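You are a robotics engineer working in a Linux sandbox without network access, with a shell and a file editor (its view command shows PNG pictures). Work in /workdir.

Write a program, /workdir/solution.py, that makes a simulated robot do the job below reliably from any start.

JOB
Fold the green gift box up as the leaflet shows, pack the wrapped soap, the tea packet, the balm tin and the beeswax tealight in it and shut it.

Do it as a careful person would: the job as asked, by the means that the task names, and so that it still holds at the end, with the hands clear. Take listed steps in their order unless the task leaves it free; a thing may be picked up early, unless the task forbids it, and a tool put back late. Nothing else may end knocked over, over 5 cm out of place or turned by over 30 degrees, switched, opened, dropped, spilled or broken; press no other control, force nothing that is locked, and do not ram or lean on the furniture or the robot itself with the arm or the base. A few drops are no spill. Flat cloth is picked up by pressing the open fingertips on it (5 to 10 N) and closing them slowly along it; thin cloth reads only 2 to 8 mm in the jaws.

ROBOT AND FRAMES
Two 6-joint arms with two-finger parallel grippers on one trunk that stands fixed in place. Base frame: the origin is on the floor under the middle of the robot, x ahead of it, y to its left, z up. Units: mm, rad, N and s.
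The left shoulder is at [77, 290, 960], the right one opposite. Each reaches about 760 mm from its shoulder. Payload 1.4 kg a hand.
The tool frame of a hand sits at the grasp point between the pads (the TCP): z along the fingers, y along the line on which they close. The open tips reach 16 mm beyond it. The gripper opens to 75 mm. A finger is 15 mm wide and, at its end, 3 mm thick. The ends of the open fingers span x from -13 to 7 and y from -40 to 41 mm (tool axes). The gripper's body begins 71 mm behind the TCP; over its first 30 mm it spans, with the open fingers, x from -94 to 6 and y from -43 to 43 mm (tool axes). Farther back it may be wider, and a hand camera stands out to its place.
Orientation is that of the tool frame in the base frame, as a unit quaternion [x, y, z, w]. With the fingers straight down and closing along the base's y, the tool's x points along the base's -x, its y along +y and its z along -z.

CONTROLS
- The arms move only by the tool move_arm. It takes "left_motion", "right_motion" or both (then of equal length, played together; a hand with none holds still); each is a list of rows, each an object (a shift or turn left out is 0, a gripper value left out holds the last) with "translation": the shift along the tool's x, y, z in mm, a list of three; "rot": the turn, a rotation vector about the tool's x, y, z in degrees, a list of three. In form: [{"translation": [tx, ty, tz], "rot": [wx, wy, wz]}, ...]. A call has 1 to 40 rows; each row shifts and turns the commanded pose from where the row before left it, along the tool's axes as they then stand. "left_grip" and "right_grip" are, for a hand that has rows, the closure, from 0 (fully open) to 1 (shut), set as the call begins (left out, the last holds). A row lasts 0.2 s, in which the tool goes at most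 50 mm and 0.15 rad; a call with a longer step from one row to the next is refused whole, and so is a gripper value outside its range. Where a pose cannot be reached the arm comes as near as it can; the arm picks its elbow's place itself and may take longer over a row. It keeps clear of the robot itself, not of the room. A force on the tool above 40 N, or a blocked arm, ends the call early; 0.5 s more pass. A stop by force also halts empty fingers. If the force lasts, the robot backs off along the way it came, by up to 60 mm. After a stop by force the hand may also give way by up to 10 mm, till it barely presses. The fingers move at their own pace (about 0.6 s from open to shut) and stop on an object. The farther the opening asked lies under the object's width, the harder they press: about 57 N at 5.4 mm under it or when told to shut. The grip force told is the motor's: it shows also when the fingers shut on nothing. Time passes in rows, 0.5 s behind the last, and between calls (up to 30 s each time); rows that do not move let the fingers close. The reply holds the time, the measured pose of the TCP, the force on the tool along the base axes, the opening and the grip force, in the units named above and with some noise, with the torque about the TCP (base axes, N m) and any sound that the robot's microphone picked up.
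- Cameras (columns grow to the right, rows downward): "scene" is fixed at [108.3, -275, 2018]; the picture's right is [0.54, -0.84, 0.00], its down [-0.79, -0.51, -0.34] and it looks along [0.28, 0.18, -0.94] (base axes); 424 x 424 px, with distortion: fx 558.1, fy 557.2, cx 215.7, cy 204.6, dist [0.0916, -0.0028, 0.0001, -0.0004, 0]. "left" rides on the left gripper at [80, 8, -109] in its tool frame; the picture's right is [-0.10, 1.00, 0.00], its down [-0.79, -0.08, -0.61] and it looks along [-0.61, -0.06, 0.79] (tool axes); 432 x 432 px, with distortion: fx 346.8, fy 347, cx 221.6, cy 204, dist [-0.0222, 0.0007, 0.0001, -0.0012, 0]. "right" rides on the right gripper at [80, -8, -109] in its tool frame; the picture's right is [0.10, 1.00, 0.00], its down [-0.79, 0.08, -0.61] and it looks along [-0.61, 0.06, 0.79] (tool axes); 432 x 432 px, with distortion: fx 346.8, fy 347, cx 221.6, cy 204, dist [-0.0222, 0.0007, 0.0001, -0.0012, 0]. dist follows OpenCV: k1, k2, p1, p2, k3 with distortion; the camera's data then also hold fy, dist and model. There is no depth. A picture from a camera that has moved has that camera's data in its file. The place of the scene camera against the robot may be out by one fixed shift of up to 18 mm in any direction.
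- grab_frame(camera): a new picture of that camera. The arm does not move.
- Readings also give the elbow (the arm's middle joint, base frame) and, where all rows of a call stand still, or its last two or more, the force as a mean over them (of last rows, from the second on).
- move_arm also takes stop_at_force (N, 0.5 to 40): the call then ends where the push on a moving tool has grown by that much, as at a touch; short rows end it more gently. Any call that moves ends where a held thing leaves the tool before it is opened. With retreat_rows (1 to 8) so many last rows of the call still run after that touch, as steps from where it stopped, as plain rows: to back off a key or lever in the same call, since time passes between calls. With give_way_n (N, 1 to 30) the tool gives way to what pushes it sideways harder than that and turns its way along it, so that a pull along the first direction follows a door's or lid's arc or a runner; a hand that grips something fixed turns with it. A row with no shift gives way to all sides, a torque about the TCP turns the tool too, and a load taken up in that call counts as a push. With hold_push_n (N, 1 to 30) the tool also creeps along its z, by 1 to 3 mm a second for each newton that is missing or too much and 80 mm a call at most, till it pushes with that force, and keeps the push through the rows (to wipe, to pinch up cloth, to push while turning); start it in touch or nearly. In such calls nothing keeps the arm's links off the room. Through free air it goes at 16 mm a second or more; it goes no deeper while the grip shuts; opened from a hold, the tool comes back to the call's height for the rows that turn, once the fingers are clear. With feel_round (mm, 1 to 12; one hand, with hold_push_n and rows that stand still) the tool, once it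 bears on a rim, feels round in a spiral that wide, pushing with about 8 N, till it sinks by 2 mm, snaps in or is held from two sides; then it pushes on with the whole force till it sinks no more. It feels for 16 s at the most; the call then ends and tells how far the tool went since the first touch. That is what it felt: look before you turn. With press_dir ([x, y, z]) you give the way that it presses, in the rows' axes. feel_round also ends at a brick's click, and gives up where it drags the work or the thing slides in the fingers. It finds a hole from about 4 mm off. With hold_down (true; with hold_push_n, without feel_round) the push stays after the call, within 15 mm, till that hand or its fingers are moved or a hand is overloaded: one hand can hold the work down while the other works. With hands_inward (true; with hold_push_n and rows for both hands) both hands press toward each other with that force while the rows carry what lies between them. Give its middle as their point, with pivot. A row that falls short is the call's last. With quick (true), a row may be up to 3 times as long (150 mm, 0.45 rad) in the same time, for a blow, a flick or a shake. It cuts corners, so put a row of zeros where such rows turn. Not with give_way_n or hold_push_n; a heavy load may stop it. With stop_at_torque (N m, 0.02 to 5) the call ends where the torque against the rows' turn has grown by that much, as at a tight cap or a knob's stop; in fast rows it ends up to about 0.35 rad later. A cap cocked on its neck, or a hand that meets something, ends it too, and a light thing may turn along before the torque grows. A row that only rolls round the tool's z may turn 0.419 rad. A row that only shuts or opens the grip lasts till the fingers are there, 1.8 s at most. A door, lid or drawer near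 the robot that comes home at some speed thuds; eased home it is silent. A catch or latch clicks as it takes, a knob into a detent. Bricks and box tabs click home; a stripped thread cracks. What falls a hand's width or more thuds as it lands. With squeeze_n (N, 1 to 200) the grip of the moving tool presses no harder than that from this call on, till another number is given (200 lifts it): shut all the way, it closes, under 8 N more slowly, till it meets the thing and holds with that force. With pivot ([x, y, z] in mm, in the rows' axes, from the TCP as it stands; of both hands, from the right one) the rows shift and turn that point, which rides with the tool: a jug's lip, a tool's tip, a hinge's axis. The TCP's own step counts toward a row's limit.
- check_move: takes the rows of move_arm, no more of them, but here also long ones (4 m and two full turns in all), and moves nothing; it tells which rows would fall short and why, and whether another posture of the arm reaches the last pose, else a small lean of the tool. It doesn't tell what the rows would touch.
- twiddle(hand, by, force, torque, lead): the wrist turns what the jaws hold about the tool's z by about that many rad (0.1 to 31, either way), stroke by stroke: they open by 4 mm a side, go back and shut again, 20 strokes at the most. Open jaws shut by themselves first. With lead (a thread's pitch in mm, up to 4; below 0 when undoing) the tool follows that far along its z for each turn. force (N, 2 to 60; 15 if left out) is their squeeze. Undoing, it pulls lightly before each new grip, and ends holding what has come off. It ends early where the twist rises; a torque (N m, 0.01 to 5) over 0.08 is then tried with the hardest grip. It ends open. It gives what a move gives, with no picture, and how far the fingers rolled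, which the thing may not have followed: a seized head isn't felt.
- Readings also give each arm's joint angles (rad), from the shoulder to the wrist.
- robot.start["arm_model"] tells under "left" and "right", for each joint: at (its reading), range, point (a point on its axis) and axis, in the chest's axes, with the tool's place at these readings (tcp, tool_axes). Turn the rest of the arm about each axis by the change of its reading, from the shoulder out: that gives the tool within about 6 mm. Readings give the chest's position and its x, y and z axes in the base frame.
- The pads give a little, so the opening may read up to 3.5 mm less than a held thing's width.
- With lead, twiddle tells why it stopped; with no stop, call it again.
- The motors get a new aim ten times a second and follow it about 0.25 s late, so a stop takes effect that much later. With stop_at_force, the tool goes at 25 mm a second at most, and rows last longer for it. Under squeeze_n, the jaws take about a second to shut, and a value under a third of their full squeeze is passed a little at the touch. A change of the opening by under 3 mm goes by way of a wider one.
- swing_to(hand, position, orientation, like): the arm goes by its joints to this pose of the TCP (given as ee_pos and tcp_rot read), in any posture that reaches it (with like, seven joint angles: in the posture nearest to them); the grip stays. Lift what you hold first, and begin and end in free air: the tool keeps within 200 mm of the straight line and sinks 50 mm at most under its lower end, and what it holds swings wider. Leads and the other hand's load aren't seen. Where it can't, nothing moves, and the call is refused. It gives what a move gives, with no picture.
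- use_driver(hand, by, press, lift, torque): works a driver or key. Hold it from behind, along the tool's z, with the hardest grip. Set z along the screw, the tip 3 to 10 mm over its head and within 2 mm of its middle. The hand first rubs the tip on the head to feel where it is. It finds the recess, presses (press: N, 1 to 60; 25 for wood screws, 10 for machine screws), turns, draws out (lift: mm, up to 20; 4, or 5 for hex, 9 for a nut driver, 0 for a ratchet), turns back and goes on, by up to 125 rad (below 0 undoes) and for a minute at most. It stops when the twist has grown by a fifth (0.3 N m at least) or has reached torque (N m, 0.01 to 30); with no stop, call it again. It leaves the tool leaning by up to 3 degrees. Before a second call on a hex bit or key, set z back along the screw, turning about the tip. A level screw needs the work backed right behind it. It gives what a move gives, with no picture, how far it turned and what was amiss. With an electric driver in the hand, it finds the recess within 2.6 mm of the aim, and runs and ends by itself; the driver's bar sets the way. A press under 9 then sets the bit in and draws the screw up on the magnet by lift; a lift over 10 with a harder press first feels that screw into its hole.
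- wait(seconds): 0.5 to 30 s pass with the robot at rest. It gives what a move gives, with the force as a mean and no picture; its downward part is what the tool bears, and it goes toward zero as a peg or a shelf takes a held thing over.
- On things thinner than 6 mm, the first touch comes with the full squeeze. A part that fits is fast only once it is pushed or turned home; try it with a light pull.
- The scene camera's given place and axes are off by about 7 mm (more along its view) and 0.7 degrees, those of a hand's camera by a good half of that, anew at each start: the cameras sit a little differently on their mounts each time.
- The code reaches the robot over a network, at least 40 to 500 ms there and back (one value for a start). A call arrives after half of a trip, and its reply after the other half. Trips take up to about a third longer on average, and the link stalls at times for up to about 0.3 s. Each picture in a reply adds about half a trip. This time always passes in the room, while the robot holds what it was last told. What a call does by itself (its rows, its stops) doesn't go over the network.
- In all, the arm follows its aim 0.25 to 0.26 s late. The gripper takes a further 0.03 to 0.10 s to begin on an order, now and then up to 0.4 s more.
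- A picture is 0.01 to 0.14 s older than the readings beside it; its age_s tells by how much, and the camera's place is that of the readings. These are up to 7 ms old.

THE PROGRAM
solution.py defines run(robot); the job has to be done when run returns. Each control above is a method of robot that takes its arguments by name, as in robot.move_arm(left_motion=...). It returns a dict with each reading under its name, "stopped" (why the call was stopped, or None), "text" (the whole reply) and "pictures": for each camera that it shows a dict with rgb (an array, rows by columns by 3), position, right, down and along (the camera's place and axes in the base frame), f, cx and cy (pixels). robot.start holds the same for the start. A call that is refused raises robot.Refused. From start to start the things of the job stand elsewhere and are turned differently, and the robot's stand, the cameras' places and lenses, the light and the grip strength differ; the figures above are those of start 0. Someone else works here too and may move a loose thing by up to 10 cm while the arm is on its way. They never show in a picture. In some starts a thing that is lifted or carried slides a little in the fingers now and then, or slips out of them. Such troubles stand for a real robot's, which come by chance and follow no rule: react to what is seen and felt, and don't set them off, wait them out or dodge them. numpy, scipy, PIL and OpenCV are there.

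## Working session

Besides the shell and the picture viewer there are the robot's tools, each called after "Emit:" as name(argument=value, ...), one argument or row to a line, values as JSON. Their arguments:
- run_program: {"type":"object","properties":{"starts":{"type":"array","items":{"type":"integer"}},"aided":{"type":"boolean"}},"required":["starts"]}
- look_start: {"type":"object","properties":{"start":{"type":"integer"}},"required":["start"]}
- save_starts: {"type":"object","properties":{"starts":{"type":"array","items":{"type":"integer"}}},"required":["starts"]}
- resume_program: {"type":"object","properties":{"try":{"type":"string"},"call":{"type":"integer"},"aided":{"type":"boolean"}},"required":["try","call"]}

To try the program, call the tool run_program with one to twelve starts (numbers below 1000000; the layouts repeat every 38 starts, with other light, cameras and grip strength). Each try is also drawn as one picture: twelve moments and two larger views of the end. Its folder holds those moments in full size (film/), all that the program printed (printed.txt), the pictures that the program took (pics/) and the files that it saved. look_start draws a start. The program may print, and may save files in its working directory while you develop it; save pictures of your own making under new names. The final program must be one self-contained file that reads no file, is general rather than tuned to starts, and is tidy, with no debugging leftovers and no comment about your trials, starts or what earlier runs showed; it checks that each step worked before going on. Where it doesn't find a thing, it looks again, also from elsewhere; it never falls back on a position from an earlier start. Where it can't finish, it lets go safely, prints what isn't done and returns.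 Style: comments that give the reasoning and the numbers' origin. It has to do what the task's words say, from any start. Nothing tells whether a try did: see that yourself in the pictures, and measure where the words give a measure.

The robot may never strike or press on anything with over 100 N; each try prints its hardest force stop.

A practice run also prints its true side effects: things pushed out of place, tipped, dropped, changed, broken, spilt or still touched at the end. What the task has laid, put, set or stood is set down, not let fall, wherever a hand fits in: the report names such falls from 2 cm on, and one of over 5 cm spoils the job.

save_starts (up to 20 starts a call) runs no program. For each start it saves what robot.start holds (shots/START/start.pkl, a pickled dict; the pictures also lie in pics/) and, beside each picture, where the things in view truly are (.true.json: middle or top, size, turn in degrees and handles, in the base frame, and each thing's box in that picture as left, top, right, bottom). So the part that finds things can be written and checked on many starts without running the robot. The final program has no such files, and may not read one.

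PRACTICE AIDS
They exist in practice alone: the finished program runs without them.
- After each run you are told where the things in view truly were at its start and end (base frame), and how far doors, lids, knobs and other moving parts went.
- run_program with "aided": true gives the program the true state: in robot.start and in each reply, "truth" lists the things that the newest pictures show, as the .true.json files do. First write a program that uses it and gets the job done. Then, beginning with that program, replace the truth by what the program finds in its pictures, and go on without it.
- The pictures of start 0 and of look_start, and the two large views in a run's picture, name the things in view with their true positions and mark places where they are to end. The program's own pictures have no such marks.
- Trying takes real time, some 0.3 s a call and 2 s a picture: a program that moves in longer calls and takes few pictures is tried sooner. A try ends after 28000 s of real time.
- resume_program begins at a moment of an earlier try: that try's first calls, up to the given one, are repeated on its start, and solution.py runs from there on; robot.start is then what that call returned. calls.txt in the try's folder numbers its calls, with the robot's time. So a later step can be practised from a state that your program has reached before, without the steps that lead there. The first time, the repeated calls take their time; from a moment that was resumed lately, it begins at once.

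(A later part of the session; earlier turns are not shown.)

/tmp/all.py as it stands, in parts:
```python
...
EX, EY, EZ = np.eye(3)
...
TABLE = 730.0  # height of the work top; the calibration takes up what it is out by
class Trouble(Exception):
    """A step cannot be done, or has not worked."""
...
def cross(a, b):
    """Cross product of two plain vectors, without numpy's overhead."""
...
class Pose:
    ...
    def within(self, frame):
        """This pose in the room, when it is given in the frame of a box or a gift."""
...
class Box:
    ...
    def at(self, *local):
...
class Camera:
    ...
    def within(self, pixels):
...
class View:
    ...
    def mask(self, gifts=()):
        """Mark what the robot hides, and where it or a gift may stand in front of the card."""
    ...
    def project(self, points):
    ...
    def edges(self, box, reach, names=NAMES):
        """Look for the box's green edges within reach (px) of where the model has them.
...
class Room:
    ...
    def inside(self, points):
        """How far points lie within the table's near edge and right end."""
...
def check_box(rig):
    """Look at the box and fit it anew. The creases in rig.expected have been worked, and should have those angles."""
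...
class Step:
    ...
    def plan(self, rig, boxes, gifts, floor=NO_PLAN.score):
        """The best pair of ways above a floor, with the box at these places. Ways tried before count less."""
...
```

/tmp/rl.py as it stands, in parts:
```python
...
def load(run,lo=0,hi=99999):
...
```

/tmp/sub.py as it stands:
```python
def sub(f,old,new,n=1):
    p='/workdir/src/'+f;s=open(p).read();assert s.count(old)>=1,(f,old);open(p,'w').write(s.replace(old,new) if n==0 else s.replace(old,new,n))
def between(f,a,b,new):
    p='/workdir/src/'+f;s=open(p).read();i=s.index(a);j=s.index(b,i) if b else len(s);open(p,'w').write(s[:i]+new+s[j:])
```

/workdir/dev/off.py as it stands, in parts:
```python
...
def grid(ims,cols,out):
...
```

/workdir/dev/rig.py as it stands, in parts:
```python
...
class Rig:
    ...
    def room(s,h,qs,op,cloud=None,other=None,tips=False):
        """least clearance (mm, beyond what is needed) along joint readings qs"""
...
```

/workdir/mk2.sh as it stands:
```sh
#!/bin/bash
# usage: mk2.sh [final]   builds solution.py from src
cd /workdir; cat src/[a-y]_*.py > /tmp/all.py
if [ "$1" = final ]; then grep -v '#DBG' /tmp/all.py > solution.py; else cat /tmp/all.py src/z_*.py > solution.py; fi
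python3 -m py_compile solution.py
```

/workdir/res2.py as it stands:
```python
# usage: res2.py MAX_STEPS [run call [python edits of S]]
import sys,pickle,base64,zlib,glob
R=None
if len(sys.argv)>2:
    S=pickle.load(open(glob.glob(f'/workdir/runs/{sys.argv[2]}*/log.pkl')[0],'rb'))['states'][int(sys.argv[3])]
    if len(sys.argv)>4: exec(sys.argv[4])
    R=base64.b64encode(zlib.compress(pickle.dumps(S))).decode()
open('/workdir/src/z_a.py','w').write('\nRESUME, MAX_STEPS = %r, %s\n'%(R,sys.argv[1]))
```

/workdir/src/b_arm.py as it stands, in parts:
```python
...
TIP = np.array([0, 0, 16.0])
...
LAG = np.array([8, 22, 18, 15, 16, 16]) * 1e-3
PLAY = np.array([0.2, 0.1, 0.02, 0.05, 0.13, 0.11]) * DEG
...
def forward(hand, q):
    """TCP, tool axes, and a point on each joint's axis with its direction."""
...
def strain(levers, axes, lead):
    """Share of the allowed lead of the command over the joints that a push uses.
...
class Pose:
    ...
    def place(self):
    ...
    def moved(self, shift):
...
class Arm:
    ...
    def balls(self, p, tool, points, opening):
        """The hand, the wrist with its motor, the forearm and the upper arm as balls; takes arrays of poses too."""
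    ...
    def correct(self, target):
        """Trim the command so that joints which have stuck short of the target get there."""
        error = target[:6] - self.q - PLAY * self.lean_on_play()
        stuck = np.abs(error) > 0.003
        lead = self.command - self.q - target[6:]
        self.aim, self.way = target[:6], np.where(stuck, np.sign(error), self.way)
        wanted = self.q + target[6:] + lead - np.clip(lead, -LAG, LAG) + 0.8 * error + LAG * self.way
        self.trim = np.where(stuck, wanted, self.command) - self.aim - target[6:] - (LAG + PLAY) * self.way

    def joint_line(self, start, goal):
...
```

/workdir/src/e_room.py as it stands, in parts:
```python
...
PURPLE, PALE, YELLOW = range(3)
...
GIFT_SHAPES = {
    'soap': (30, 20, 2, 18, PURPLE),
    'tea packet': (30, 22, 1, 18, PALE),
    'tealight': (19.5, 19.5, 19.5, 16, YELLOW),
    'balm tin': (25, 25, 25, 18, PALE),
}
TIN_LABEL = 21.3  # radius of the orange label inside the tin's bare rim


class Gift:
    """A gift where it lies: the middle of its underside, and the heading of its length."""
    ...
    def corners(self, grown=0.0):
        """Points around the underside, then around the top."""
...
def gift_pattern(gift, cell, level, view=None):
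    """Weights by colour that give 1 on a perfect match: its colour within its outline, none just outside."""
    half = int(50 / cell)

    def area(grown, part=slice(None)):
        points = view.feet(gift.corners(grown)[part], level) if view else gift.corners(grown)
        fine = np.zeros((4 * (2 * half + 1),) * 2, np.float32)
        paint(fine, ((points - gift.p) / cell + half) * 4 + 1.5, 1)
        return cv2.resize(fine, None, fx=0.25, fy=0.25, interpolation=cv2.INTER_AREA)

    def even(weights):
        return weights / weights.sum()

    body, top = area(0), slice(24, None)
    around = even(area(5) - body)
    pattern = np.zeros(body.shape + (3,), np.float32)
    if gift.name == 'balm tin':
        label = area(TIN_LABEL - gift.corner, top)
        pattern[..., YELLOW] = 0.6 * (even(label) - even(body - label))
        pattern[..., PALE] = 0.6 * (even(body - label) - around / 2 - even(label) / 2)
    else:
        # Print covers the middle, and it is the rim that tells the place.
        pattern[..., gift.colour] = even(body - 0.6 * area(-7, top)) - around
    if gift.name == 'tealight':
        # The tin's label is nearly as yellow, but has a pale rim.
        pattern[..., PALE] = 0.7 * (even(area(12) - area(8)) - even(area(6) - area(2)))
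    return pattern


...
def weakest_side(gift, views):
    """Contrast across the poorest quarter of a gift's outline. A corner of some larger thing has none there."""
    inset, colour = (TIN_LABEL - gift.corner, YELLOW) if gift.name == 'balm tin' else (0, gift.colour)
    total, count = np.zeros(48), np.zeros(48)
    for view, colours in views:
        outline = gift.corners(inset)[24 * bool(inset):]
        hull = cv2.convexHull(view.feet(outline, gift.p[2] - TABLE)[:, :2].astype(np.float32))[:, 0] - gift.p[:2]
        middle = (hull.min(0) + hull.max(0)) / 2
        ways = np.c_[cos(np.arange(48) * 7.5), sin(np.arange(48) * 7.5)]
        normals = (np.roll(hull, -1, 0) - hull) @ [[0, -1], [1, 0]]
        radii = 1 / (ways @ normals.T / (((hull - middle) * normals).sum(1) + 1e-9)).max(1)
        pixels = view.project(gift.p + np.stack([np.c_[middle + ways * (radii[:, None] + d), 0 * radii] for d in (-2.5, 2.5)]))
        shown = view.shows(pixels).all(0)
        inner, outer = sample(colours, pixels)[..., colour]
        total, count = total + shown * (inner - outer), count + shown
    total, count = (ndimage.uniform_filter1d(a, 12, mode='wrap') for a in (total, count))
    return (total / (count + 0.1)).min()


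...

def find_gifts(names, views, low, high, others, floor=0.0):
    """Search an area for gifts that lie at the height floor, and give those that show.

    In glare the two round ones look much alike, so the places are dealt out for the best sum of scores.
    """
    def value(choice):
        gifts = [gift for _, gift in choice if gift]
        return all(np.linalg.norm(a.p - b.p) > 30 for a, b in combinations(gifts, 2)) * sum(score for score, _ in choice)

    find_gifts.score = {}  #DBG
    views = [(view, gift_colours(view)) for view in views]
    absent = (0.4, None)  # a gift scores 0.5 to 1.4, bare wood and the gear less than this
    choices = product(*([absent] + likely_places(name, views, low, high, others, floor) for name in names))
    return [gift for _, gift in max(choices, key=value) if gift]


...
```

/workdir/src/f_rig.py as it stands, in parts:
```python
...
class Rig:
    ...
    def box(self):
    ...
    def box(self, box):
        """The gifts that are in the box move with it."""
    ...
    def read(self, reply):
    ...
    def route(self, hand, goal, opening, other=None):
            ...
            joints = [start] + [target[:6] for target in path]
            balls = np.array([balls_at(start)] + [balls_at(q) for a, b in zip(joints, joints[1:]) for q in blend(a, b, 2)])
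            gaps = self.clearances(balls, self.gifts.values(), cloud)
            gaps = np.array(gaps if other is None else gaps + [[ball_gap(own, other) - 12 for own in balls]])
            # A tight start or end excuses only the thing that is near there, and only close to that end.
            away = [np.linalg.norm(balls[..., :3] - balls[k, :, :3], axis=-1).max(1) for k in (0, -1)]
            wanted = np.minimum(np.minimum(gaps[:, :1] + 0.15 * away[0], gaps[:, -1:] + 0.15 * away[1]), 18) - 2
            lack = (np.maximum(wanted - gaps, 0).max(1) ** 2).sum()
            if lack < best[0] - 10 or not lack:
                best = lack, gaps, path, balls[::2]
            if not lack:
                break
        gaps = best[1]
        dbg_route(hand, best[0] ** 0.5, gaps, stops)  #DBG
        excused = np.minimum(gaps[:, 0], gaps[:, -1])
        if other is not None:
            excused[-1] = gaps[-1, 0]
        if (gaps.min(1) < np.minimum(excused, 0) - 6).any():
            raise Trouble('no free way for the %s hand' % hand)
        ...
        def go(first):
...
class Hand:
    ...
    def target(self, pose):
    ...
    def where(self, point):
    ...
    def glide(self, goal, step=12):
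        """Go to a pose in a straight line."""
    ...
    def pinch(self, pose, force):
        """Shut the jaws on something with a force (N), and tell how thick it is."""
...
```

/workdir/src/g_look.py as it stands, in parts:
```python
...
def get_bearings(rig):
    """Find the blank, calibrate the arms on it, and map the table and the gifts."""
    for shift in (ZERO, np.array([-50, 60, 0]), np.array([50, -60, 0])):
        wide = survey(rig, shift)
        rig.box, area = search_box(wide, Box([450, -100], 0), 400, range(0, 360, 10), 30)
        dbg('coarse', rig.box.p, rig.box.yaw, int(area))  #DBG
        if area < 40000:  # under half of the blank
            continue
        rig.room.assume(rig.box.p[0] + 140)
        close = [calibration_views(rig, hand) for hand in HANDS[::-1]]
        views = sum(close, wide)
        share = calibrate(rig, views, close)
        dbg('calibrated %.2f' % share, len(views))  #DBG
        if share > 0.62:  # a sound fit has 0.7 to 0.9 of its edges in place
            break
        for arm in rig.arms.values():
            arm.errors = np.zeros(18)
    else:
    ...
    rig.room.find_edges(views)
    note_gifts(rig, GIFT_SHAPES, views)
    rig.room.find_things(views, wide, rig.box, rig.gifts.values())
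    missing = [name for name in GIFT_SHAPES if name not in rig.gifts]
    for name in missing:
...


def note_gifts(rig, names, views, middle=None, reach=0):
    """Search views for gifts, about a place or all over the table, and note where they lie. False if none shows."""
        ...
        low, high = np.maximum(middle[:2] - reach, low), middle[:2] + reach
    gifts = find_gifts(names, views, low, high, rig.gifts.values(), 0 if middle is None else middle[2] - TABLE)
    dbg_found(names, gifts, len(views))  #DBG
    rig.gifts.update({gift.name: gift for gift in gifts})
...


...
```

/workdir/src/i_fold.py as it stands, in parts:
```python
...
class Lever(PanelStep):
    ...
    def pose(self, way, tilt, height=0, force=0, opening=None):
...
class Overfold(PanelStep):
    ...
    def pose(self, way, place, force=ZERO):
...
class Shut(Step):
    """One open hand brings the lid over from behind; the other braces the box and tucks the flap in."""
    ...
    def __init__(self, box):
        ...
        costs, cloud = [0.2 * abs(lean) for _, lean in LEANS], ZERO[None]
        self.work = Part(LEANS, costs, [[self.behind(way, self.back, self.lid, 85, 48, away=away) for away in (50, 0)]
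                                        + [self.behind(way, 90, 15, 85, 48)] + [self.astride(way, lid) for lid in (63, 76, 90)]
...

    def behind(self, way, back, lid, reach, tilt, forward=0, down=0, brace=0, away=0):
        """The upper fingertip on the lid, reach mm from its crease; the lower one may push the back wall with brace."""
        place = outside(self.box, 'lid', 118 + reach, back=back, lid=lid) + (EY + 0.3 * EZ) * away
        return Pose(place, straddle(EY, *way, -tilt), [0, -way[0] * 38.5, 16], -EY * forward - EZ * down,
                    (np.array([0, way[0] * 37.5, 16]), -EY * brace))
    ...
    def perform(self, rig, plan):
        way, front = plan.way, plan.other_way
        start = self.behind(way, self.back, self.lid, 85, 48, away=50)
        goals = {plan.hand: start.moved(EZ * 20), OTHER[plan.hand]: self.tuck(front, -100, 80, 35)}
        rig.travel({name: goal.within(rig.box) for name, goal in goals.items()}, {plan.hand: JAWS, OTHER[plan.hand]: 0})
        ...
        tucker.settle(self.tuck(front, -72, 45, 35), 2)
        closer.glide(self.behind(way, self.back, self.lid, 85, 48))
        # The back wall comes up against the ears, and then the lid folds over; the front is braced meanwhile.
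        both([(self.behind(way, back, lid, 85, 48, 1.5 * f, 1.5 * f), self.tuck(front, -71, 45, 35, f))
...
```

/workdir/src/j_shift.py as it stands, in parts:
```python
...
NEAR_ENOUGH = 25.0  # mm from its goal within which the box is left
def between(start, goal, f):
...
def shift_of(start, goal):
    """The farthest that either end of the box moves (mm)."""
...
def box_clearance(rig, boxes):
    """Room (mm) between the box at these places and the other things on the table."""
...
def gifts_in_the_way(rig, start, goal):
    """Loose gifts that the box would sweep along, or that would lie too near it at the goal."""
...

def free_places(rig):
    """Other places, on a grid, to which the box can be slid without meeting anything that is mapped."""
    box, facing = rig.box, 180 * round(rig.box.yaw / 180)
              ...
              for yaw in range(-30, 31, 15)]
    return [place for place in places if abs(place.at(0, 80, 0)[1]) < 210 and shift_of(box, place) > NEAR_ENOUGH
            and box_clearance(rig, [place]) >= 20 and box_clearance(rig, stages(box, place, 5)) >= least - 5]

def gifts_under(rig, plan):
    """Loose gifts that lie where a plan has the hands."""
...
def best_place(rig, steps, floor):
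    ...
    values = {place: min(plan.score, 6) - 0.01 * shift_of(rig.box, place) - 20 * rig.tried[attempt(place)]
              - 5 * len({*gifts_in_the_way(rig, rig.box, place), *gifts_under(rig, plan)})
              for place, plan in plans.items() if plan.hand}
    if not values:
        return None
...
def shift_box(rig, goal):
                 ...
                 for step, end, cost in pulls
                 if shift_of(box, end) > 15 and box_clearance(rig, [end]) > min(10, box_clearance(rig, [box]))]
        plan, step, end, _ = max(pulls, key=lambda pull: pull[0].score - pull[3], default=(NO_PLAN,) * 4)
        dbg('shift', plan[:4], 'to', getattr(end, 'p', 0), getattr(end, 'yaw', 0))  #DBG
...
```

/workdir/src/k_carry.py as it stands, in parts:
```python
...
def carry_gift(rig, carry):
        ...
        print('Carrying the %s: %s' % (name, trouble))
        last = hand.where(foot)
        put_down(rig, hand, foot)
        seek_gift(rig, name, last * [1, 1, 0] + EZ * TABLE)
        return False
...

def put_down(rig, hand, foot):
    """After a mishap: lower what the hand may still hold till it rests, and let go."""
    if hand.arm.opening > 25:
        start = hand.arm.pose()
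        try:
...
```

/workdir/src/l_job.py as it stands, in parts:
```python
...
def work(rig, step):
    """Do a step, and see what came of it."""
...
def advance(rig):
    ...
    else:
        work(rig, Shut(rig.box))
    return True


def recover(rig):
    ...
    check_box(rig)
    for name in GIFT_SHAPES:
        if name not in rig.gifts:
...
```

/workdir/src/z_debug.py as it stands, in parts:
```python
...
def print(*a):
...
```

```bash
cd /workdir; sed -n 150,344p src/d_see.py; cat /tmp/rl.py; cat /tmp/dryall.sh
```

```text
            return panel, np.zeros(0), np.zeros((0, 6))
        steps = np.arange(-reach - 1.5, reach + 1.6, 0.5)
        line = pixels[:, None] + normal[:, None] * steps[:, None]
        greenness, excess = sample(self.greenness, line), sample(self.excess, line)
        clear = (sample(self.unknown, line) < 0.1) & self.camera.within(line)
        steps = steps[3:-3]
        fall = (greenness[:, :-6] - greenness[:, 6:]) * (greenness[:, :-6] > 0.1) * (greenness[:, 6:] < 0.13)
        fall *= clear[:, :-6] & clear[:, 6:]
        best = (fall * np.exp(-0.5 * (steps / reach) ** 2)).argmax(1)
        found = fall[np.arange(len(best)), best] > 0.1
        # The ratio's edge leans toward the darker side; the plain difference's does not.
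        slope = (excess[:, 2:-4] - excess[:, 4:-2]) * (np.abs(steps - steps[best, None]) < 2.1)
        slope = np.maximum(slope - 0.5 * slope.max(1, keepdims=True), 0) + 1e-9
        miss = np.where(found, (slope * steps).sum(1) / slope.sum(1), np.nan)
        keep = found | clear[:, len(steps) // 2 + 6]
        return panel[keep], miss[keep], self.gains(points, normal)[keep]


def fingertips(views):
    """Where the open fingertips are in the pictures of one camera, as pairs of tool point and pixel.

    In the mean of pictures from several sides only the hand stays sharp and dark.
    """
    view, cell, found = views[0], 0.25, []
    mean = np.mean([other.rgb[..., 1] for other in views], 0)
    for k in (1, -1):
        z, y = np.mgrid[0:28:cell, 28:52:cell]
        plane = np.stack([np.full(z.shape, 5.8), k * y, z], -1)  # the fingers' straight side
        patch = sample(mean, view.project(view.tool_p + plane @ view.tool.T))
        finger, ground = np.percentile(patch[:24], 15), np.median(patch[-24:])
        labels = ndimage.label(patch < 0.4 * finger + 0.6 * ground)[0]
        dark = labels == np.bincount(labels[0], minlength=2)[1:].argmax() + 1
        end = np.nonzero(dark.any(1))[0].max(initial=0)
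        if ground > finger + 30 and 30 < end < 100:
            # 3 mm from its end, a finger's outside is 41 mm from the middle.
            outer = np.nonzero(dark[end - 12])[0].max()
            pixel = view.project(view.tool_p + view.tool @ plane[end, outer])
            found.append((view, np.array([5.8, k * 41, 16]), pixel))
    return found


# Spread of an arm's errors from start to start (see Arm.errors), and of one picture's slack.
ERROR_SPREAD = np.array([0.01, 0.015, 0.015, 0.06, 0.04, 0.06, 12, 12, 8] + [0.015] * 3 + [4] * 3 + [0.007] * 3)
SLACK_SPREAD = np.array([0.3] * 3 + [0.0012] * 3)
CARRIES = np.array([[name in family(crease) for crease in CREASES] for name in NAMES])


def box_state(box):
    return np.r_[box.p[:2], box.yaw, [box.angles[name] for name in CREASES]]


def box_from(state):
    return Box(state[:2], state[2], dict(zip(CREASES, state[3:])))


def fit_boxes(groups, reaches, calibrate=False, tips=(), names=NAMES):
    """Fit boxes to the edges in their views, by reweighted least squares.

    Each group is a box, the spread of its state (as in box_state), and the views
    that show it. With calibrate, the arms' errors are fitted along. Gives each
    box with the spread left and the share of its edges that lie where they should.
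    """
    arms = {view.arm.hand: view.arm for _, _, views in groups for view in views}
    size = len(CREASES) + 3
    first = np.concatenate([box_state(box) for box, _, _ in groups] + [np.zeros(18)] * 2)
    spread = np.concatenate([spread for _, spread, _ in groups] + [ERROR_SPREAD] * 2)
    state = first.copy()
    columns = {hand: size * len(groups) + 18 * k + np.arange(18) for k, hand in enumerate(HANDS)}
    if calibrate:
        for hand, arm in arms.items():
            state[columns[hand]] = arm.errors
    for reach in reaches:
        normal, pull = np.diag(spread ** -2.0), (first - state) / spread ** 2
        slacks, shares = [], []
        for g, (_, _, views) in enumerate(groups):
            own = size * g + np.arange(size)
            box = box_from(state[own])
            twists = np.array([np.r_[EX, ZERO], np.r_[EY, ZERO], twist(box.p, EZ * DEG)]
                              + [twist(point, axis * DEG) for point, _, axis in map(box.crease, CREASES)])
            misses = []
            for view in views:
                view.place()
                panel, miss, gain = view.edges(box, reach, names)
                misses.append(miss)
                found = np.isfinite(miss)
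                panel, miss, gain = panel[found], miss[found], gain[found]
                by_error = -gain @ view.error_twists().T
                slopes = np.c_[gain @ twists.T * np.c_[np.ones((len(miss), 3)), CARRIES[panel]], by_error * calibrate]
                # Neighbouring points share their errors, so each counts as a quarter.
                scale = max(0.7, reach / 4)
                weight = (1 / (1 + (miss / scale) ** 2) / scale ** 2 / 4)[:, None]
                # The picture's slack is solved for and taken out of the joint problem.
                by_slack = by_error[:, 12:]
                loose = np.linalg.inv(by_slack.T @ (by_slack * weight) + np.diag(SLACK_SPREAD ** -2.0))
                coupling = slopes.T @ (by_slack * weight)
                slack_pull = (by_slack * weight).T @ miss - view.slack / SLACK_SPREAD ** 2
                used = np.r_[own, columns[view.arm.hand]]
                normal[np.ix_(used, used)] += slopes.T @ (slopes * weight) - coupling @ loose @ coupling.T
                pull[used] += (slopes * weight).T @ miss - coupling @ loose @ slack_pull
                slacks.append((view, used, loose, coupling, slack_pull))
            misses = np.concatenate(misses)
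            shares.append((np.abs(misses) < 1.5).sum() / (len(misses) + 10))
        for view, point, pixel in tips:
            point = view.tool_p + view.tool @ point
            slopes = -view.gains(np.array([point, point]), np.eye(2)) @ view.error_twists()[12:].T
            used = columns[view.arm.hand][12:]
            normal[np.ix_(used, used)] += slopes.T @ slopes  # found to about a pixel
            pull[used] += slopes.T @ (pixel - view.project(point))
        covariance = np.linalg.inv(normal)
        step = covariance @ pull
        state += step
        if calibrate:
            for hand, arm in arms.items():
                arm.errors = state[columns[hand]]
        for view, used, loose, coupling, slack_pull in slacks:
            view.slack = view.slack + loose @ (slack_pull - coupling.T @ step[used])
            view.place()
    left = np.sqrt(np.diag(covariance))
    fit_boxes.left = left  #DBG
    return [(box_from(state[size * g:size * (g + 1)]), left[size * g:size * (g + 1)], share)
            for g, share in enumerate(shares)]


def table_grid(low, high, cell, height=0.0):
    x, y = np.meshgrid(np.arange(low[0], high[0], cell), np.arange(low[1], high[1], cell), indexing='ij')
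    return np.stack([x, y, np.full(x.shape, TABLE + height)], -1)


def paint(image, cells, value):
    """Fill the hull of points that are given as row and column."""
    hull = cv2.convexHull(np.round(np.clip(cells[:, 1::-1], -2000, 2000) * 16).astype(np.int32))
    cv2.fillConvexPoly(image, hull, value, shift=4)


def search_box(views, box, radius, yaws, play):
    """The place within radius of the box, and the heading among yaws, that covers the green best.

    Pictures and the box's shadow from each camera are laid on the table and slid
    over each other. Each picture may be out by play (mm).
    """
    cell, half = 5.0, 330.0
    grid = table_grid(box.p - radius - half, box.p + radius + half + 1, cell, CARD)
    pictures = [view.seen(view.project(grid)) for view in views]
    spread = np.ones((2 * int(play / cell) + 1,) * 2, np.uint8)
    best = (-np.inf, box)
    for yaw in yaws:
        turned, total = Box(box.p, yaw, box.angles), 0
        for view, picture in zip(views, pictures):
            shadow = np.zeros((int(2 * half / cell) + 1,) * 2, np.float32)
            for name, plate in PLATES.items():
                paint(shadow, (view.feet(turned.on(name, plate.corners + EZ * CARD), CARD) - box.p + half) / cell, 1)
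            score = cv2.matchTemplate(picture, shadow, cv2.TM_CCORR)
            total = total + cv2.dilate(score, spread) + 0.2 * score
        at = np.unravel_index(total.argmax(), total.shape)
        if total[at] > best[0]:
            best = total[at], Box(box.p[:2] - radius + np.array(at) * cell, yaw, box.angles)
    return best[1], best[0] * cell ** 2


def scan_crease(views, box, name):
    """Try a crease at all angles, and keep the one at which its panel's edges show best."""
    # The wall's top is too narrow to show, so it is judged by the inner wall, and folds first.
    shown = 'inner' if name == 'top' else name
    length = np.ptp(PLATES[shown].corners @ [*PANELS[shown][2], 0])
    best = (-np.inf, box)
    for angle in np.arange(-50 if 'ear' in name or name == 'flap' and box.angles['back'] > 25 else -5, 190 if name == 'top' else 130, 200 / length):
        trial = box.bent({'top': min(angle, 90), 'inner': max(angle - 90, 0)} if name == 'top' else {name: angle})
        miss = np.concatenate([view.edges(trial, 3, [shown])[1] for view in views])
        score = np.nansum(1.6 - (miss / 3.5) ** 2) - 0.6 * len(miss) - 0.05 * abs(angle - box.bend(name))
        best = max(best, (score, trial), key=lambda entry: entry[0])
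    return best[1]


def measure_box(views, guess, before):
    """Fit the box to views. The creases in `before` (parents first) have been worked from those angles, and may be far off the guess."""
    known = LOCKED if is_locked(guess) else {}
    unsure = [name for name in before if name not in known]
    loose = [kin for name in unsure for kin in family(name)]
    spread = np.r_[8, 8, 3, 3 - 2.5 * np.isin(CREASES, list(known))]
    for view in views:
        view.slack = np.zeros(6)
    placed = fit_boxes([(guess, spread, views)], (18, 12, 7, 4), names=[n for n in NAMES if n not in loose])[0][0]
    spread[3:] += 7 * np.isin(CREASES, loose)
    # A panel that carries others shows little of itself, so it is also tried as expected, as it was, and halfway.
    trials = [{}] + [{name: angle} for name in unsure[:1] if name != 'top' and len(family(name)) > 1
                     for angle in np.linspace(guess.angles[name], before[name], 1 + 2 * (abs(guess.angles[name] - before[name]) > 8))]
    fits = []
    for given in trials:
        box = placed.bent(given)
        for name in unsure:
            if name not in given and name not in hidden_creases(box):
                box = scan_crease(views, box, name)
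        fits.append(fit_boxes([(box, spread, views)], (6, 4, 3, 3))[0])
    box, spread, share = max(fits, key=lambda fit: fit[2])
    return box.bent(known), spread, share
# load views of a run: load('060_start1') -> L, list of views (with .n, .truth, .S)
exec(open('/tmp/lib.py').read())
def load(run,lo=0,hi=99999):
    L=pickle.load(open(f'/workdir/runs/{run}/log.pkl','rb'));M=dict(L['moves']);V=[]
    S0=L['states'][min(L['states'])]
    F=sorted((f for f in glob.glob(f'/workdir/runs/{run}/pics/*.json') if '/000_' not in f),key=lambda f:int(f.split('/')[-1].split('_')[0]))
    assert len(F)==len(L['snaps']),(len(F),len(L['snaps']))
    for s,f in zip(L['snaps'],F):
        if not lo<=s['n']<=hi: continue
        h=s['hand'];S=L['states'][max([k for k in L['states'] if k<=s['n']] or [min(L['states'])])]
        a=Arm(h,M[max(k for k in M if k<=s['n'])]);a.errors=S['errors'][h]
        c=Camera.__new__(Camera);vars(c).update(S['cams'][h],arm=a)
        f=[f]
        pic=json.load(open(f[0]));pic['rgb']=np.array(Image.open(f[0][:-4]+'png').convert('RGB'))
        v=View(c,pic,s['in_the_way']);v.play=s['play'];v.place();v.mask();v.n,v.truth,v.S,v.hand=s['n'],s['truth'],S,h;V.append(v)
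    return L,V
#!/bin/bash
# dryall.sh run_start ...
printf '%s\n' "$@" | xargs -P 2 -I{} sh -c 'OUT=/tmp/dry_{}.txt python3 /tmp/dry.py {} > /tmp/dry_{}.out 2>&1'
for r in "$@"; do echo "== $r $(tail -1 /tmp/dry_$r.out)"; grep -A12 Traceback /tmp/dry_$r.out | tail -6; python3 /tmp/ds.py /tmp/dry_$r.txt; done
```

```bash
cd /workdir; cat > /tmp/e1.py <<'EOF'
exec(open('/tmp/sub.py').read())
# 1a balance
sub('j_shift.py','''def free_places(rig):
    """Other places, on a grid, to which the box can be slid without meeting anything that is mapped."""''','''def balance(rig, box):
    """How far the card's centre of mass lies within the table's edges. A slip of the hold can slide it 30 mm."""
    return rig.room.inside(box.at(0, 55, 0))


def free_places(rig):
    """Other places, on a grid, to which the box can be slid without meeting anything that is mapped."""''')
sub('j_shift.py','''    return [place for place in places if abs(place.at(0, 80, 0)[1]) < 210 and shift_of(box, place) > NEAR_ENOUGH
            and box_clearance''','''    return [place for place in places if abs(place.at(0, 80, 0)[1]) < 210 and shift_of(box, place) > NEAR_ENOUGH
            and balance(rig, place) > 45 and box_clearance''')
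sub('j_shift.py','''              - 5 * len({*gifts_in_the_way(rig, rig.box, place), *gifts_under(rig, plan)})
''','''              - 5 * len({*gifts_in_the_way(rig, rig.box, place), *gifts_under(rig, plan)})
              - 0.2 * max(0, 65 - balance(rig, place))
''')
sub('j_shift.py','''                 if shift_of(box, end) > 15 and box_clearance(rig, [end]) > min(10, box_clearance(rig, [box]))]''',
'''                 if shift_of(box, end) > 15 and box_clearance(rig, [end]) > min(10, box_clearance(rig, [box]))
                 and balance(rig, between(box, end, step.OVERSHOOT)) > min(25, balance(rig, box))]''')
# 1b cap
sub('b_arm.py','''        self.trim = np.where(stuck, wanted, self.command) - self.aim - target[6:] - (LAG + PLAY) * self.way
''','''        push = np.where(stuck, wanted, self.command) - self.q - LAG * self.way
        p, _, points, axes = forward(self.hand, self.q)
        push /= max(1, strain(np.cross(axes, p - points), axes, push) / 1.03)
        self.trim = self.q + push - self.aim - target[6:] - PLAY * self.way
''')
# 2 shut
sub('i_fold.py','''back=back, lid=lid) + (EY + 0.3 * EZ) * away
''','''back=back, lid=lid) + EY * away
''')
sub('i_fold.py','''85, 48, away=away) for away in (50, 0)]''','''85, 48, away=away) for away in (58, 0)]''')
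sub('i_fold.py','''        start = self.behind(way, self.back, self.lid, 85, 48, away=50)
        goals = {plan.hand: start.moved(EZ * 20),''','''        start = self.behind(way, self.back, self.lid, 85, 48, away=58)
        goals = {plan.hand: start.moved(EZ * 30),''')
sub('i_fold.py','''        closer.glide(self.behind(way, self.back, self.lid, 85, 48))
''','''        closer.glide(start)
        closer.glide(self.behind(way, self.back, self.lid, 85, 48))
        if tucker.where(TIP)[1] < -88:
            closer.glide(start)
            raise Trouble('the hand has met the edge of the lid')
''')
sub('l_job.py','''    else:
        work(rig, Shut(rig.box))
''','''    else:
        check_box(rig)  # the lid may have sunk, or been brushed, during the packing
        work(rig, Shut(rig.box))
''')
# 3 high detours, put_down
sub('f_rig.py','''            if lack < best[0] - 10 or not lack:
                best = lack, gaps, path, balls[::2]
''','''            # What slips from a high hand bounces far.
            cost = lack + 0.6 * bool(len(arm.load)) * (balls[:, 0, 2].max() - balls[[0, -1], 0, 2].max())
            if cost < best[0] - 10 * bool(lack):
                best = cost, gaps, path, balls[::2]
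''')
sub('k_carry.py','''        put_down(rig, hand, foot)
''','''        put_down(rig, hand, foot, width)
''')
sub('k_carry.py','''def put_down(rig, hand, foot):
    """After a mishap: lower what the hand may still hold till it rests, and let go."""
    if hand.arm.opening > 25:
''','''def put_down(rig, hand, foot, width):
    """After a mishap: lower what the hand may still hold till it rests, and let go."""
    with suppress(Trouble):
        hand.pinch(hand.arm.pose(), 20)
    if hand.arm.opening > width - 12:
''')
EOF
python3 /tmp/e1.py; grep -n "held thing" -r runs/06[5-7]*/lines.txt | head; sed -n 1,60p src/z_debug.py; cat /tmp/lib.py
```

```text
runs/066_start107/lines.txt:114:275 stopped stopped in row 2 (right hand): the held thing left the tool; the commanded pose is now the measured one
runs/066_start138/lines.txt:143:364 stopped stopped in row 2 (right hand): the held thing left the tool; the commanded pose is now the measured one
runs/066_start79/lines.txt:396:915 stopped stopped in row 8 (left hand): the held thing left the tool; the commanded pose is now the measured one
runs/066_start79/lines.txt:397:915 say Carrying the soap: stopped in row 8 (left hand): the held thing left the tool
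runs/066_start87/lines.txt:46:132 stopped stopped in row 3 (left hand): the held thing left the tool; the commanded pose is now the measured one
runs/066_start87/lines.txt:47:132 say Carrying the balm tin: stopped in row 3 (left hand): the held thing left the tool
runs/067_start158/lines.txt:185:473 stopped stopped in row 3 (right hand): the held thing left the tool; the commanded pose is now the measured one
runs/067_start158/lines.txt:317:743 stopped stopped in row 9 (left hand): the held thing left the tool; the commanded pose is now the measured one
runs/067_start158/lines.txt:318:743 say Carrying the balm tin: stopped in row 9 (left hand): the held thing left the tool
runs/067_start162/lines.txt:247:591 stopped stopped in row 1 (left hand): the held thing left the tool; the commanded pose is now the measured one

# ---- debugging only
CHEAT = False
plain_print = print


def print(*a):
    plain_print(*a)
    if not str(a[0])[0].isdigit():
        LOG['lines'].append(' '.join(str(x) for x in (LOG['n'], 'say') + a))


TRUE = {'left side': 'side-', 'right side': 'side+', 'left front ear': 'front ear-', 'right front ear': 'front ear+', 'left back ear': 'back ear-', 'right back ear': 'back ear+',
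        'front wall': 'front', 'wall top': 'top', 'inner wall': 'inner', 'back wall': 'back', 'lid': 'lid', 'lid flap': 'flap', 'left lid wing': 'wing-', 'right lid wing': 'wing+',
        'green gift box': 'box', 'wrapped soap': 'soap', 'beeswax tealight': 'tealight'}
LOG = dict(n=0, move=0, snaps=[], states={}, fits=[], truth={}, t0=time.process_time(), lines=[], moves=[])


def dbg(*a):
    line = ' '.join(str(x) for x in (LOG['n'],) + a).replace('np.float64', '')
    LOG['tail'] = line
    LOG['lines'].append(line)
    if line.split(' ')[1] in ('end', 'note'):
        print(line)


def truth_angles(names=None):
    T = LOG['truth']
    return ' '.join('%s %.0f' % (n, T[n]['now']) for n in (names or CREASES) if n in T and (names or abs(T[n]['now']) > 2))


def dbg_at(rig, text, *names):
    dbg('  ' + text, '|', truth_angles(names))


def dbg_gift(rig, name, text, p):
    t = LOG['truth'].get(name)
    dbg('  %s %s' % (name, text), p, '|', t and (t['centre'], t['yaw'], t['tilt']))


def dbg_found(names, gifts, count):
    for name in names:
        t = LOG['truth'].get(name)
        gift = {g.name: g for g in gifts}.get(name)
        dbg('  gift', name, count, find_gifts.score.get(name), gift and gift.p, gift and round(gift.yaw), '|', t and (t['centre'], t['yaw']))


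def dbg_traced(gift, seen):
    t = LOG['truth'].get(gift.name)
    dbg('  traced', gift.name, '%.2f' % trace_gift.score, gift.p, round(gift.yaw), seen and seen.p - gift.p, seen and round(seen.yaw), '|', t and (t['centre'], t['yaw']))


def dbg_box(rig, box, spread, share):
    T = LOG['truth']
    LOG['fits'].append(dict(n=LOG['n'], guess=box_state(rig.box), expected=dict(rig.expected), fit=box_state(box), share=share, truth=dict(T)))
    err = ''
    if 'box' in T:
        err = 'off %s %.0f ' % ((box.p - T['box']['centre'])[:2].round(), wrap(box.yaw - T['box']['yaw']))
        err += ' '.join('%s=%.0f' % (n, T[n]['now']) for n in CREASES if n in T and abs(T[n]['now'] - box.angles[n]) > 3)
    shown = [n for n in CREASES if n in rig.expected or abs(box.angles[n] - rig.box.angles[n]) > 4]
import os;os.environ['OMP_NUM_THREADS']='1'
import sys,glob,json,pickle,time
from PIL import Image
for f in sorted(glob.glob('/workdir/src/[a-y]_*.py')): exec(compile(open(f).read(),f,'exec'))
np.set_printoptions(precision=2,suppress=True,linewidth=200)
def grid(ims,cols,out='/tmp/m.png'):
    h=max(i.shape[0] for i in ims);w=max(i.shape[1] for i in ims)
    W=np.zeros((h*((len(ims)+cols-1)//cols),w*cols,3),np.uint8)
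    for k,i in enumerate(ims): W[(k//cols)*h:(k//cols)*h+i.shape[0],(k%cols)*w:(k%cols)*w+i.shape[1]]=i
    Image.fromarray(W).save(out)
def oldviews(run,start=None):
    L=pickle.load(open(f'/workdir/runs/{run}/log.pkl','rb'))
    st=dict(L[0]['r'],pictures=L[0]['pics']) if start is None else pickle.load(open(f'/workdir/shots/{start}/start.pkl','rb'))
    A={h:Arm(h,st) for h in HANDS};V=[];C={h:Camera(A[h],st['pictures'][h]) for h in HANDS}
    for l in L[1:]:
        if 'left_ee_pos' in l['r']:
            for h in HANDS: A[h].read(l['r']);A[h].command=l['qc'][h]
        h=l['tag'][5:]
        if h in HANDS: v=View(C[h],l['pics'][h],A[OTHER[h]].balls_now());v.n=l['n'];v.truth={t['name']:t for t in l['r'].get('truth',[])};V.append(v)
    return A,V
def overlay(v,box,k=1):
    im=v.rgb.copy();im[v.unknown>0]=im[v.unknown>0]*.6+[0,0,90];im=cv2.resize(im.astype(np.uint8),None,fx=k,fy=k,interpolation=cv2.INTER_CUBIC)
    for n,p in PLATES.items():
        P=box.on(n,p.corners+EZ*CARD)
        if ((P-v.p)@v.axes[:,2]).min()>20: cv2.polylines(im,[(((v.project(P)+.5)*k-.5)*8).astype(np.int32)],True,(255,0,255),1,cv2.LINE_AA,3)
    return im[::-1,::-1]
```

```bash
cd /workdir; cat > /tmp/e2.py <<'EOF'
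exec(open('/tmp/sub.py').read())
sub('e_room.py','''    'balm tin': (25, 25, 25, 18, PALE),
}
''','''    'balm tin': (25, 25, 25, 18, PALE),
    'upturned tin': (24, 24, 24, 18, PALE),
}
GIFTS = list(GIFT_SHAPES)[:4]
''')
sub('g_look.py','note_gifts(rig, GIFT_SHAPES, views)','note_gifts(rig, GIFTS, views)')
sub('g_look.py','for name in GIFT_SHAPES if name','for name in GIFTS if name')
sub('l_job.py','for name in GIFT_SHAPES:','for name in GIFTS:')
EOF
python3 /tmp/e2.py; grep -n GIFT_SHAPES src/*.py; cat > /tmp/ut.py <<'EOF'
exec(open('/tmp/rl.py').read())
L,V=load('067_start158',745,830)
print([(v.n,v.hand) for v in V])
S=V[0].S;print(S.keys())
others=[Gift(n,*g) if isinstance(g,tuple) else g for n,g in S['gifts'].items() if n!='balm tin']
for v in V: v.mask(others)
ims=[]
for sel in (V[:2],V[2:4],V[4:14],V[14:24],V[24:34]):
    if not sel: continue
    g=find_gifts(['balm tin','upturned tin'],sel,(250,-400),(780,560),others)
    print([v.n for v in sel],find_gifts.score,[(x.name,x.p) for x in g])
for v in V:
    px=v.project(np.array([679,285,740.]))
    if v.camera.within(px):
        x,y=px.astype(int);im=np.pad(v.rgb.astype(np.uint8),((60,60),(60,60),(0,0)))[y:y+120,x:x+120];ims.append(cv2.resize(im,None,fx=2,fy=2))
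grid(ims[:10],5)
EOF
python3 /tmp/ut.py
```

```text
src/e_room.py:5:GIFT_SHAPES = {
src/e_room.py:12:GIFTS = list(GIFT_SHAPES)[:4]
src/e_room.py:21:        length, width, self.corner, self.height, self.colour = GIFT_SHAPES[name]
[(749, 'left'), (750, 'right'), (752, 'left'), (753, 'right'), (755, 'left'), (756, 'right'), (758, 'left'), (759, 'right'), (761, 'left'), (762, 'right'), (764, 'left'), (765, 'right'), (768, 'left'), (769, 'right'), (772, 'left'), (773, 'right'), (776, 'left'), (777, 'right'), (779, 'left'), (780, 'right'), (782, 'left'), (783, 'right'), (785, 'left'), (786, 'right'), (788, 'left'), (789, 'right'), (791, 'left'), (792, 'right'), (794, 'left'), (795, 'right'), (797, 'left'), (798, 'right'), (800, 'left'), (801, 'right'), (804, 'left'), (805, 'right'), (807, 'left'), (808, 'right'), (811, 'left'), (812, 'right'), (814, 'left'), (815, 'right'), (817, 'left'), (818, 'right'), (821, 'left'), (822, 'right'), (825, 'left'), (826, 'right'), (828, 'left'), (829, 'right')]
dict_keys(['n', 'errors', 'cams', 'room', 'box', 'gifts', 'tried'])
[749, 750] {'balm tin': ['0.25+0.01'], 'upturned tin': ['0.38+-0.00', '0.23+0.01', '0.32+-0.00', '0.20+-0.00']} []
[752, 753] {'balm tin': ['0.22+0.01'], 'upturned tin': ['0.25+0.03', '0.27+-0.01', '0.20+-0.04', '0.18+0.00']} []
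[755, 756, 758, 759, 761, 762, 764, 765, 768, 769] {'upturned tin': ['0.53+0.09', '0.40+0.00', '0.24+-0.00', '0.24+0.00']} [('upturned tin', array([680.5, 288.5, 730. ]))]
[772, 773, 776, 777, 779, 780, 782, 783, 785, 786] {'upturned tin': ['0.60+0.09', '0.32+-0.01', '0.32+-0.05', '0.29+-0.00']} [('upturned tin', array([678. , 288.5, 730. ]))]
[788, 789, 791, 792, 794, 795, 797, 798, 800, 801] {'upturned tin': ['0.59+0.14', '0.27+0.00', '0.27+-0.00', '0.23+-0.00']} [('upturned tin', array([677.5, 288. , 730. ]))]
```

View /tmp/m.png

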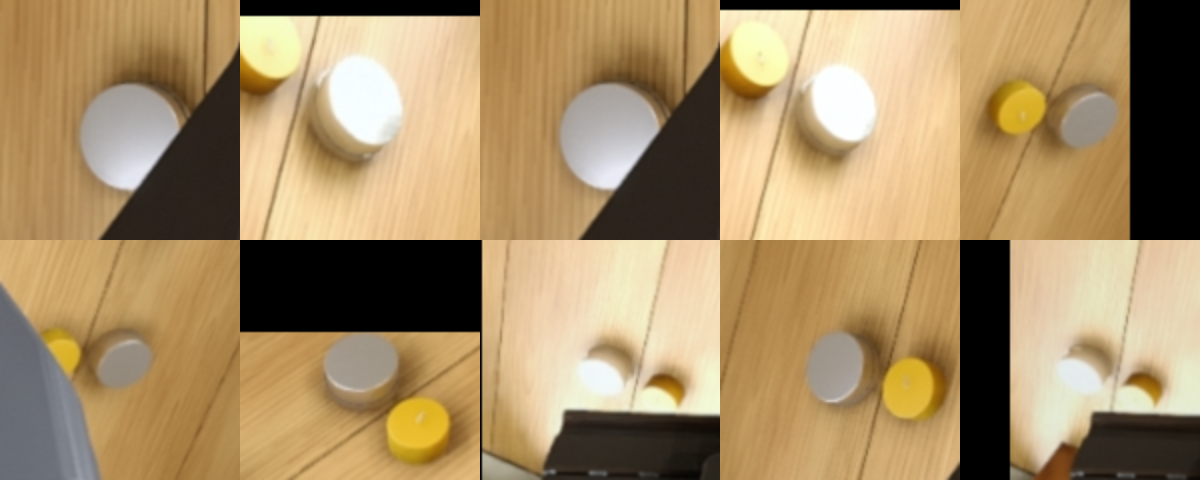

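```bash
cd /workdir; cat > /tmp/e3.py <<'EOF'
exec(open('/tmp/sub.py').read())
sub('e_room.py','''        pattern[..., PALE] = 0.6 * (even(body - label) - around / 2 - even(label) / 2)
''','''        pattern[..., PALE] = 0.6 * (even(body - label) - around / 2 - even(label) / 2)
    elif gift.name == 'upturned tin':
        pattern[..., PALE] = even(area(0, top)) - around  # its bare sides mirror the wood
''')
sub('e_room.py','''        outline = gift.corners(inset)[24 * bool(inset):]
''','''        outline = gift.corners(inset)[24 * gift.name.endswith('tin'):]
''')
sub('g_look.py','''    gifts = find_gifts(names, views, low, high, rig.gifts.values(), 0 if middle is None else middle[2] - TABLE)
''','''    area = views, low, high, rig.gifts.values(), 0 if middle is None else middle[2] - TABLE
    gifts = find_gifts(names, *area)
    if not gifts and 'balm tin' in names and rig.tried['dropped', 'balm tin']:
        gifts = [Gift('balm tin', tin.p) for tin in find_gifts(['upturned tin'], *area)]
''')
sub('k_carry.py','''        last = hand.where(foot)
''','''        rig.tried['dropped', name] += 1
        last = hand.where(foot)
''')
EOF
python3 /tmp/e3.py; python3 /tmp/ut.py | tail -5; cat > /tmp/ut2.py <<'EOF'
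exec(open('/tmp/rl.py').read())
# false positives of the upturned look in ordinary first surveys
for run in ['067_start154','067_start155','067_start156','067_start161','067_start162','067_start164','067_start167','067_start176','067_start177']:
    L,V=load(run,0,22);S=L['states'][min(L['states'])]
    others=[Gift(n,*g) if isinstance(g,tuple) else g for n,g in S['gifts'].items()]
    for v in V: v.mask(others)
    g=find_gifts(['upturned tin'],V[:10],(S['room']['near'],S['room']['right']) if isinstance(S['room'],dict) else (250,-400),(780,560),others)
    print(run,len(V),find_gifts.score,[(x.name,x.p) for x in g])
EOF
python3 /tmp/ut2.py
```

```text
[749, 750] {'balm tin': ['0.25+0.01'], 'upturned tin': ['0.49+-0.00', '0.43+0.00', '0.40+-0.00', '0.23+-0.00']} []
[752, 753] {'balm tin': ['0.22+0.01'], 'upturned tin': ['0.43+0.00', '0.38+-0.01', '0.20+-0.04', '0.29+-0.01']} []
[755, 756, 758, 759, 761, 762, 764, 765, 768, 769] {'upturned tin': ['0.78+0.31', '0.48+0.00', '0.35+0.00', '0.35+0.00']} [('upturned tin', array([678.5, 288.5, 730. ]))]
[772, 773, 776, 777, 779, 780, 782, 783, 785, 786] {'upturned tin': ['0.77+0.52', '0.41+-0.15', '0.44+0.43', '0.42+-0.00']} [('upturned tin', array([676. , 289.5, 730. ]))]
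[788, 789, 791, 792, 794, 795, 797, 798, 800, 801] {'upturned tin': ['0.80+0.50', '0.41+0.03', '0.38+-0.00', '0.34+0.00']} [('upturned tin', array([676. , 288.5, 730. ]))]
067_start154 13 {'upturned tin': ['0.32+-0.00', '0.37+-0.00', '0.33+-0.01', '0.39+-0.00']} []
067_start155 13 {'upturned tin': ['0.36+0.09', '0.34+-0.01', '0.39+-0.00', '0.39+-0.00']} [('upturned tin', array([278.5, 542. , 730. ]))]
067_start156 13 {'upturned tin': ['0.40+-0.00', '0.34+-0.03', '0.36+-0.00', '0.35+-0.00']} []
067_start161 12 {'upturned tin': ['0.37+-0.01', '0.39+-0.00', '0.35+-0.10', '0.36+-0.00']} []
067_start162 13 {'upturned tin': ['0.35+-0.00', '0.32+0.00', '0.38+-0.00', '0.40+-0.01']} []
067_start164 13 {'upturned tin': ['0.42+-0.00', '0.33+-0.01', '0.37+-0.00', '0.31+0.09']} []
067_start167 13 {'upturned tin': ['0.40+0.00', '0.36+0.04', '0.34+-0.00', '0.39+0.00']} []
067_start176 12 {'upturned tin': ['0.41+0.08', '0.36+0.00', '0.26+-0.03', '0.30+-0.01']} []
067_start177 13 {'upturned tin': ['0.41+0.03', '0.41+-0.00', '0.37+-0.00', '0.28+0.08']} []
```

```bash
cd /workdir; cat > /tmp/e4.py <<'EOF'
exec(open('/tmp/sub.py').read())
sub('e_room.py','''def find_gifts(names, views, low, high, others, floor=0.0):
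    """Search an area for gifts that lie at the height floor, and give those that show.

''','''def find_gifts(names, views, low, high, others, floor=0.0, least=0.4):
    """Search an area for gifts that lie at the height floor, and give those that show.

    A gift scores 0.5 to 1.4; bare wood and the gear stay under `least`.
''')
sub('e_room.py','''    absent = (0.4, None)  # a gift scores 0.5 to 1.4, bare wood and the gear less than this
    choices = product(*([absent] + likely''','''    choices = product(*([(least, None)] + likely''')
sub('g_look.py','''        gifts = [Gift('balm tin', tin.p) for tin in find_gifts(['upturned tin'], *area)]
''','''        # Much else is plain and pale, so more is asked of this match.
        gifts = [Gift('balm tin', tin.p) for tin in find_gifts(['upturned tin'], *area, least=0.9)]
''')
EOF
python3 /tmp/e4.py; python3 res2.py 99; ./mk2.sh; /tmp/dryall.sh 067_start177 067_start176 067_start158 067_start155 2>&1 | tail -60
```

```text
== 067_start177 rows 3809 pics 107
Lv side+ -40R, ->(435 -250 -15 -4), shift, Lv side+ -4R, Ov side+ -21R, ->(435 -150 -30 -8), carry:tealight-2r, carry:tea14l, shift, Ov side+ -8R, Lv side- -40R, ->(495 -150 -15 -3), shift, Lv side- -3R, Ov side- 1L, fe+ -0R, fe- 5R, be+ -40R, ->(465 -250 15 3), shift, be+ 3R, be- 7R, Ov top 3R, Ov front -22R, ->(465 -100 15 1), carry:soap16l, shift, Ov front 1R, RollIn front 6R, Lv wing+ 3L, Ov wing+ -12L, ->(525 -100 30 0), shift, Ov wing+ 0L, Lv wing- -40R, ->(555 -150 15 2), shift, Lv wing- 2L, Ov wing- -0R, Lv flap 2L, Ov flap 13L, StandBack back -25L, ->(465 -250 0 -8), shift, StandBack back -8L, ->(435 -50 -30 9), shift, carry:tea-3l, carry:soap10l, carry:balm8l, carry:tealight7r, Shut lid 9L, PressLid lid 14L, 
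say done
, end  cpu 46
== 067_start176 rows 3460 pics 101
Lv side+ -34R, ->(403 -200 -30 3), carry:soap16l, carry:tealight16l, shift, Lv side+ 3R, Ov side+ -0R, Lv side- -40R, ->(463 -250 -30 2), shift, Lv side- 2R, Ov side- 2L, fe+ 5R, fe- 3R, be+ -40R, ->(433 -200 15 2), shift, shift, be+ 2R, be- 7R, Ov top 11R, Ov front -6R, RollIn front 6R, Lv wing+ -5L, Ov wing+ -12L, ->(553 -150 30 1), shift, Ov wing+ 1L, Lv wing- 3L, Ov wing- 8R, Lv flap 2R, Ov flap 13L, StandBack back -27L, ->(493 -200 -15 -10), shift, StandBack back -10L, ->(433 -150 -15 9), shift, carry:tea-19l, carry:tea-1l, carry:soap-4l, carry:balm2l, carry:tealight3l, Shut lid 9L, PressLid lid 14R, 
say done
, end  cpu 46
== 067_start158 rows 3788 pics 98
Lv side+ -40R, ->(447 -150 -30 1), carry:tea16l, shift, Lv side+ 1R, Ov side+ -3R, Lv side- 5R, Ov side- 3L, fe+ 3R, fe- -0R, be+ -40R, ->(447 50 15 3), carry:soap14l, carry:tea16l, shift, be+ 3L, be- 4R, Ov top 11R, Ov front 4R, RollIn front 6R, 
say Trouble: the inner wall does not go down
, RollIn front 1R, Lv wing+ -3L, Ov wing+ -1L, Lv wing- -40R, ->(567 -50 30 7), shift, Lv wing- 7L, Ov wing- 9R, Lv flap -1L, Ov flap 10L, StandBack back -24L, ->(507 -150 15 -7), shift, StandBack back -7L, ->(387 0 -15 12), shift, carry:tea14l, carry:soap-0l, carry:balm3l, carry:tealight8l, Shut lid 12L, PressLid lid 14L, 
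say done
, end  cpu 46
== 067_start155 rows 3930 pics 114
Lv side+ -11R, ->(310 -200 30 1), carry:tealight16l, shift, shift, Lv side+ 1L, Ov side+ -1L, Lv side- -30R, ->(370 -250 30 -8), shift, Lv side- -8R, Ov side- -25R, ->(370 -200 30 -15), shift, Ov side- -15R, ->(340 0 30 -7), carry:soap16l, carry:tea14r, carry:balm11l, shift, Ov side- -7R, fe+ -40R, ->(340 -200 0 6), shift, fe+ 6R, fe- 2R, be+ 1R, be- 1R, Ov top 11R, Ov front 1R, RollIn front 5R, Lv wing+ 2L, Ov wing+ -34R, ->(370 -50 0 1), carry:tealight9l, shift, Ov wing+ 1L, Lv wing- 0R, Ov wing- -14L, ->(340 -100 -15 1), shift, Ov wing- 1L, Lv flap 4L, Ov flap 13L, StandBack back -40R, ->(340 -150 0 -8), shift, StandBack back -8L, ->(370 -100 0 12), shift, carry:tea12r, carry:soap1l, carry:balm5l, carry:tealight1l, Shut lid 12L, PressLid lid 14L, 
say done
, end  cpu 61
```

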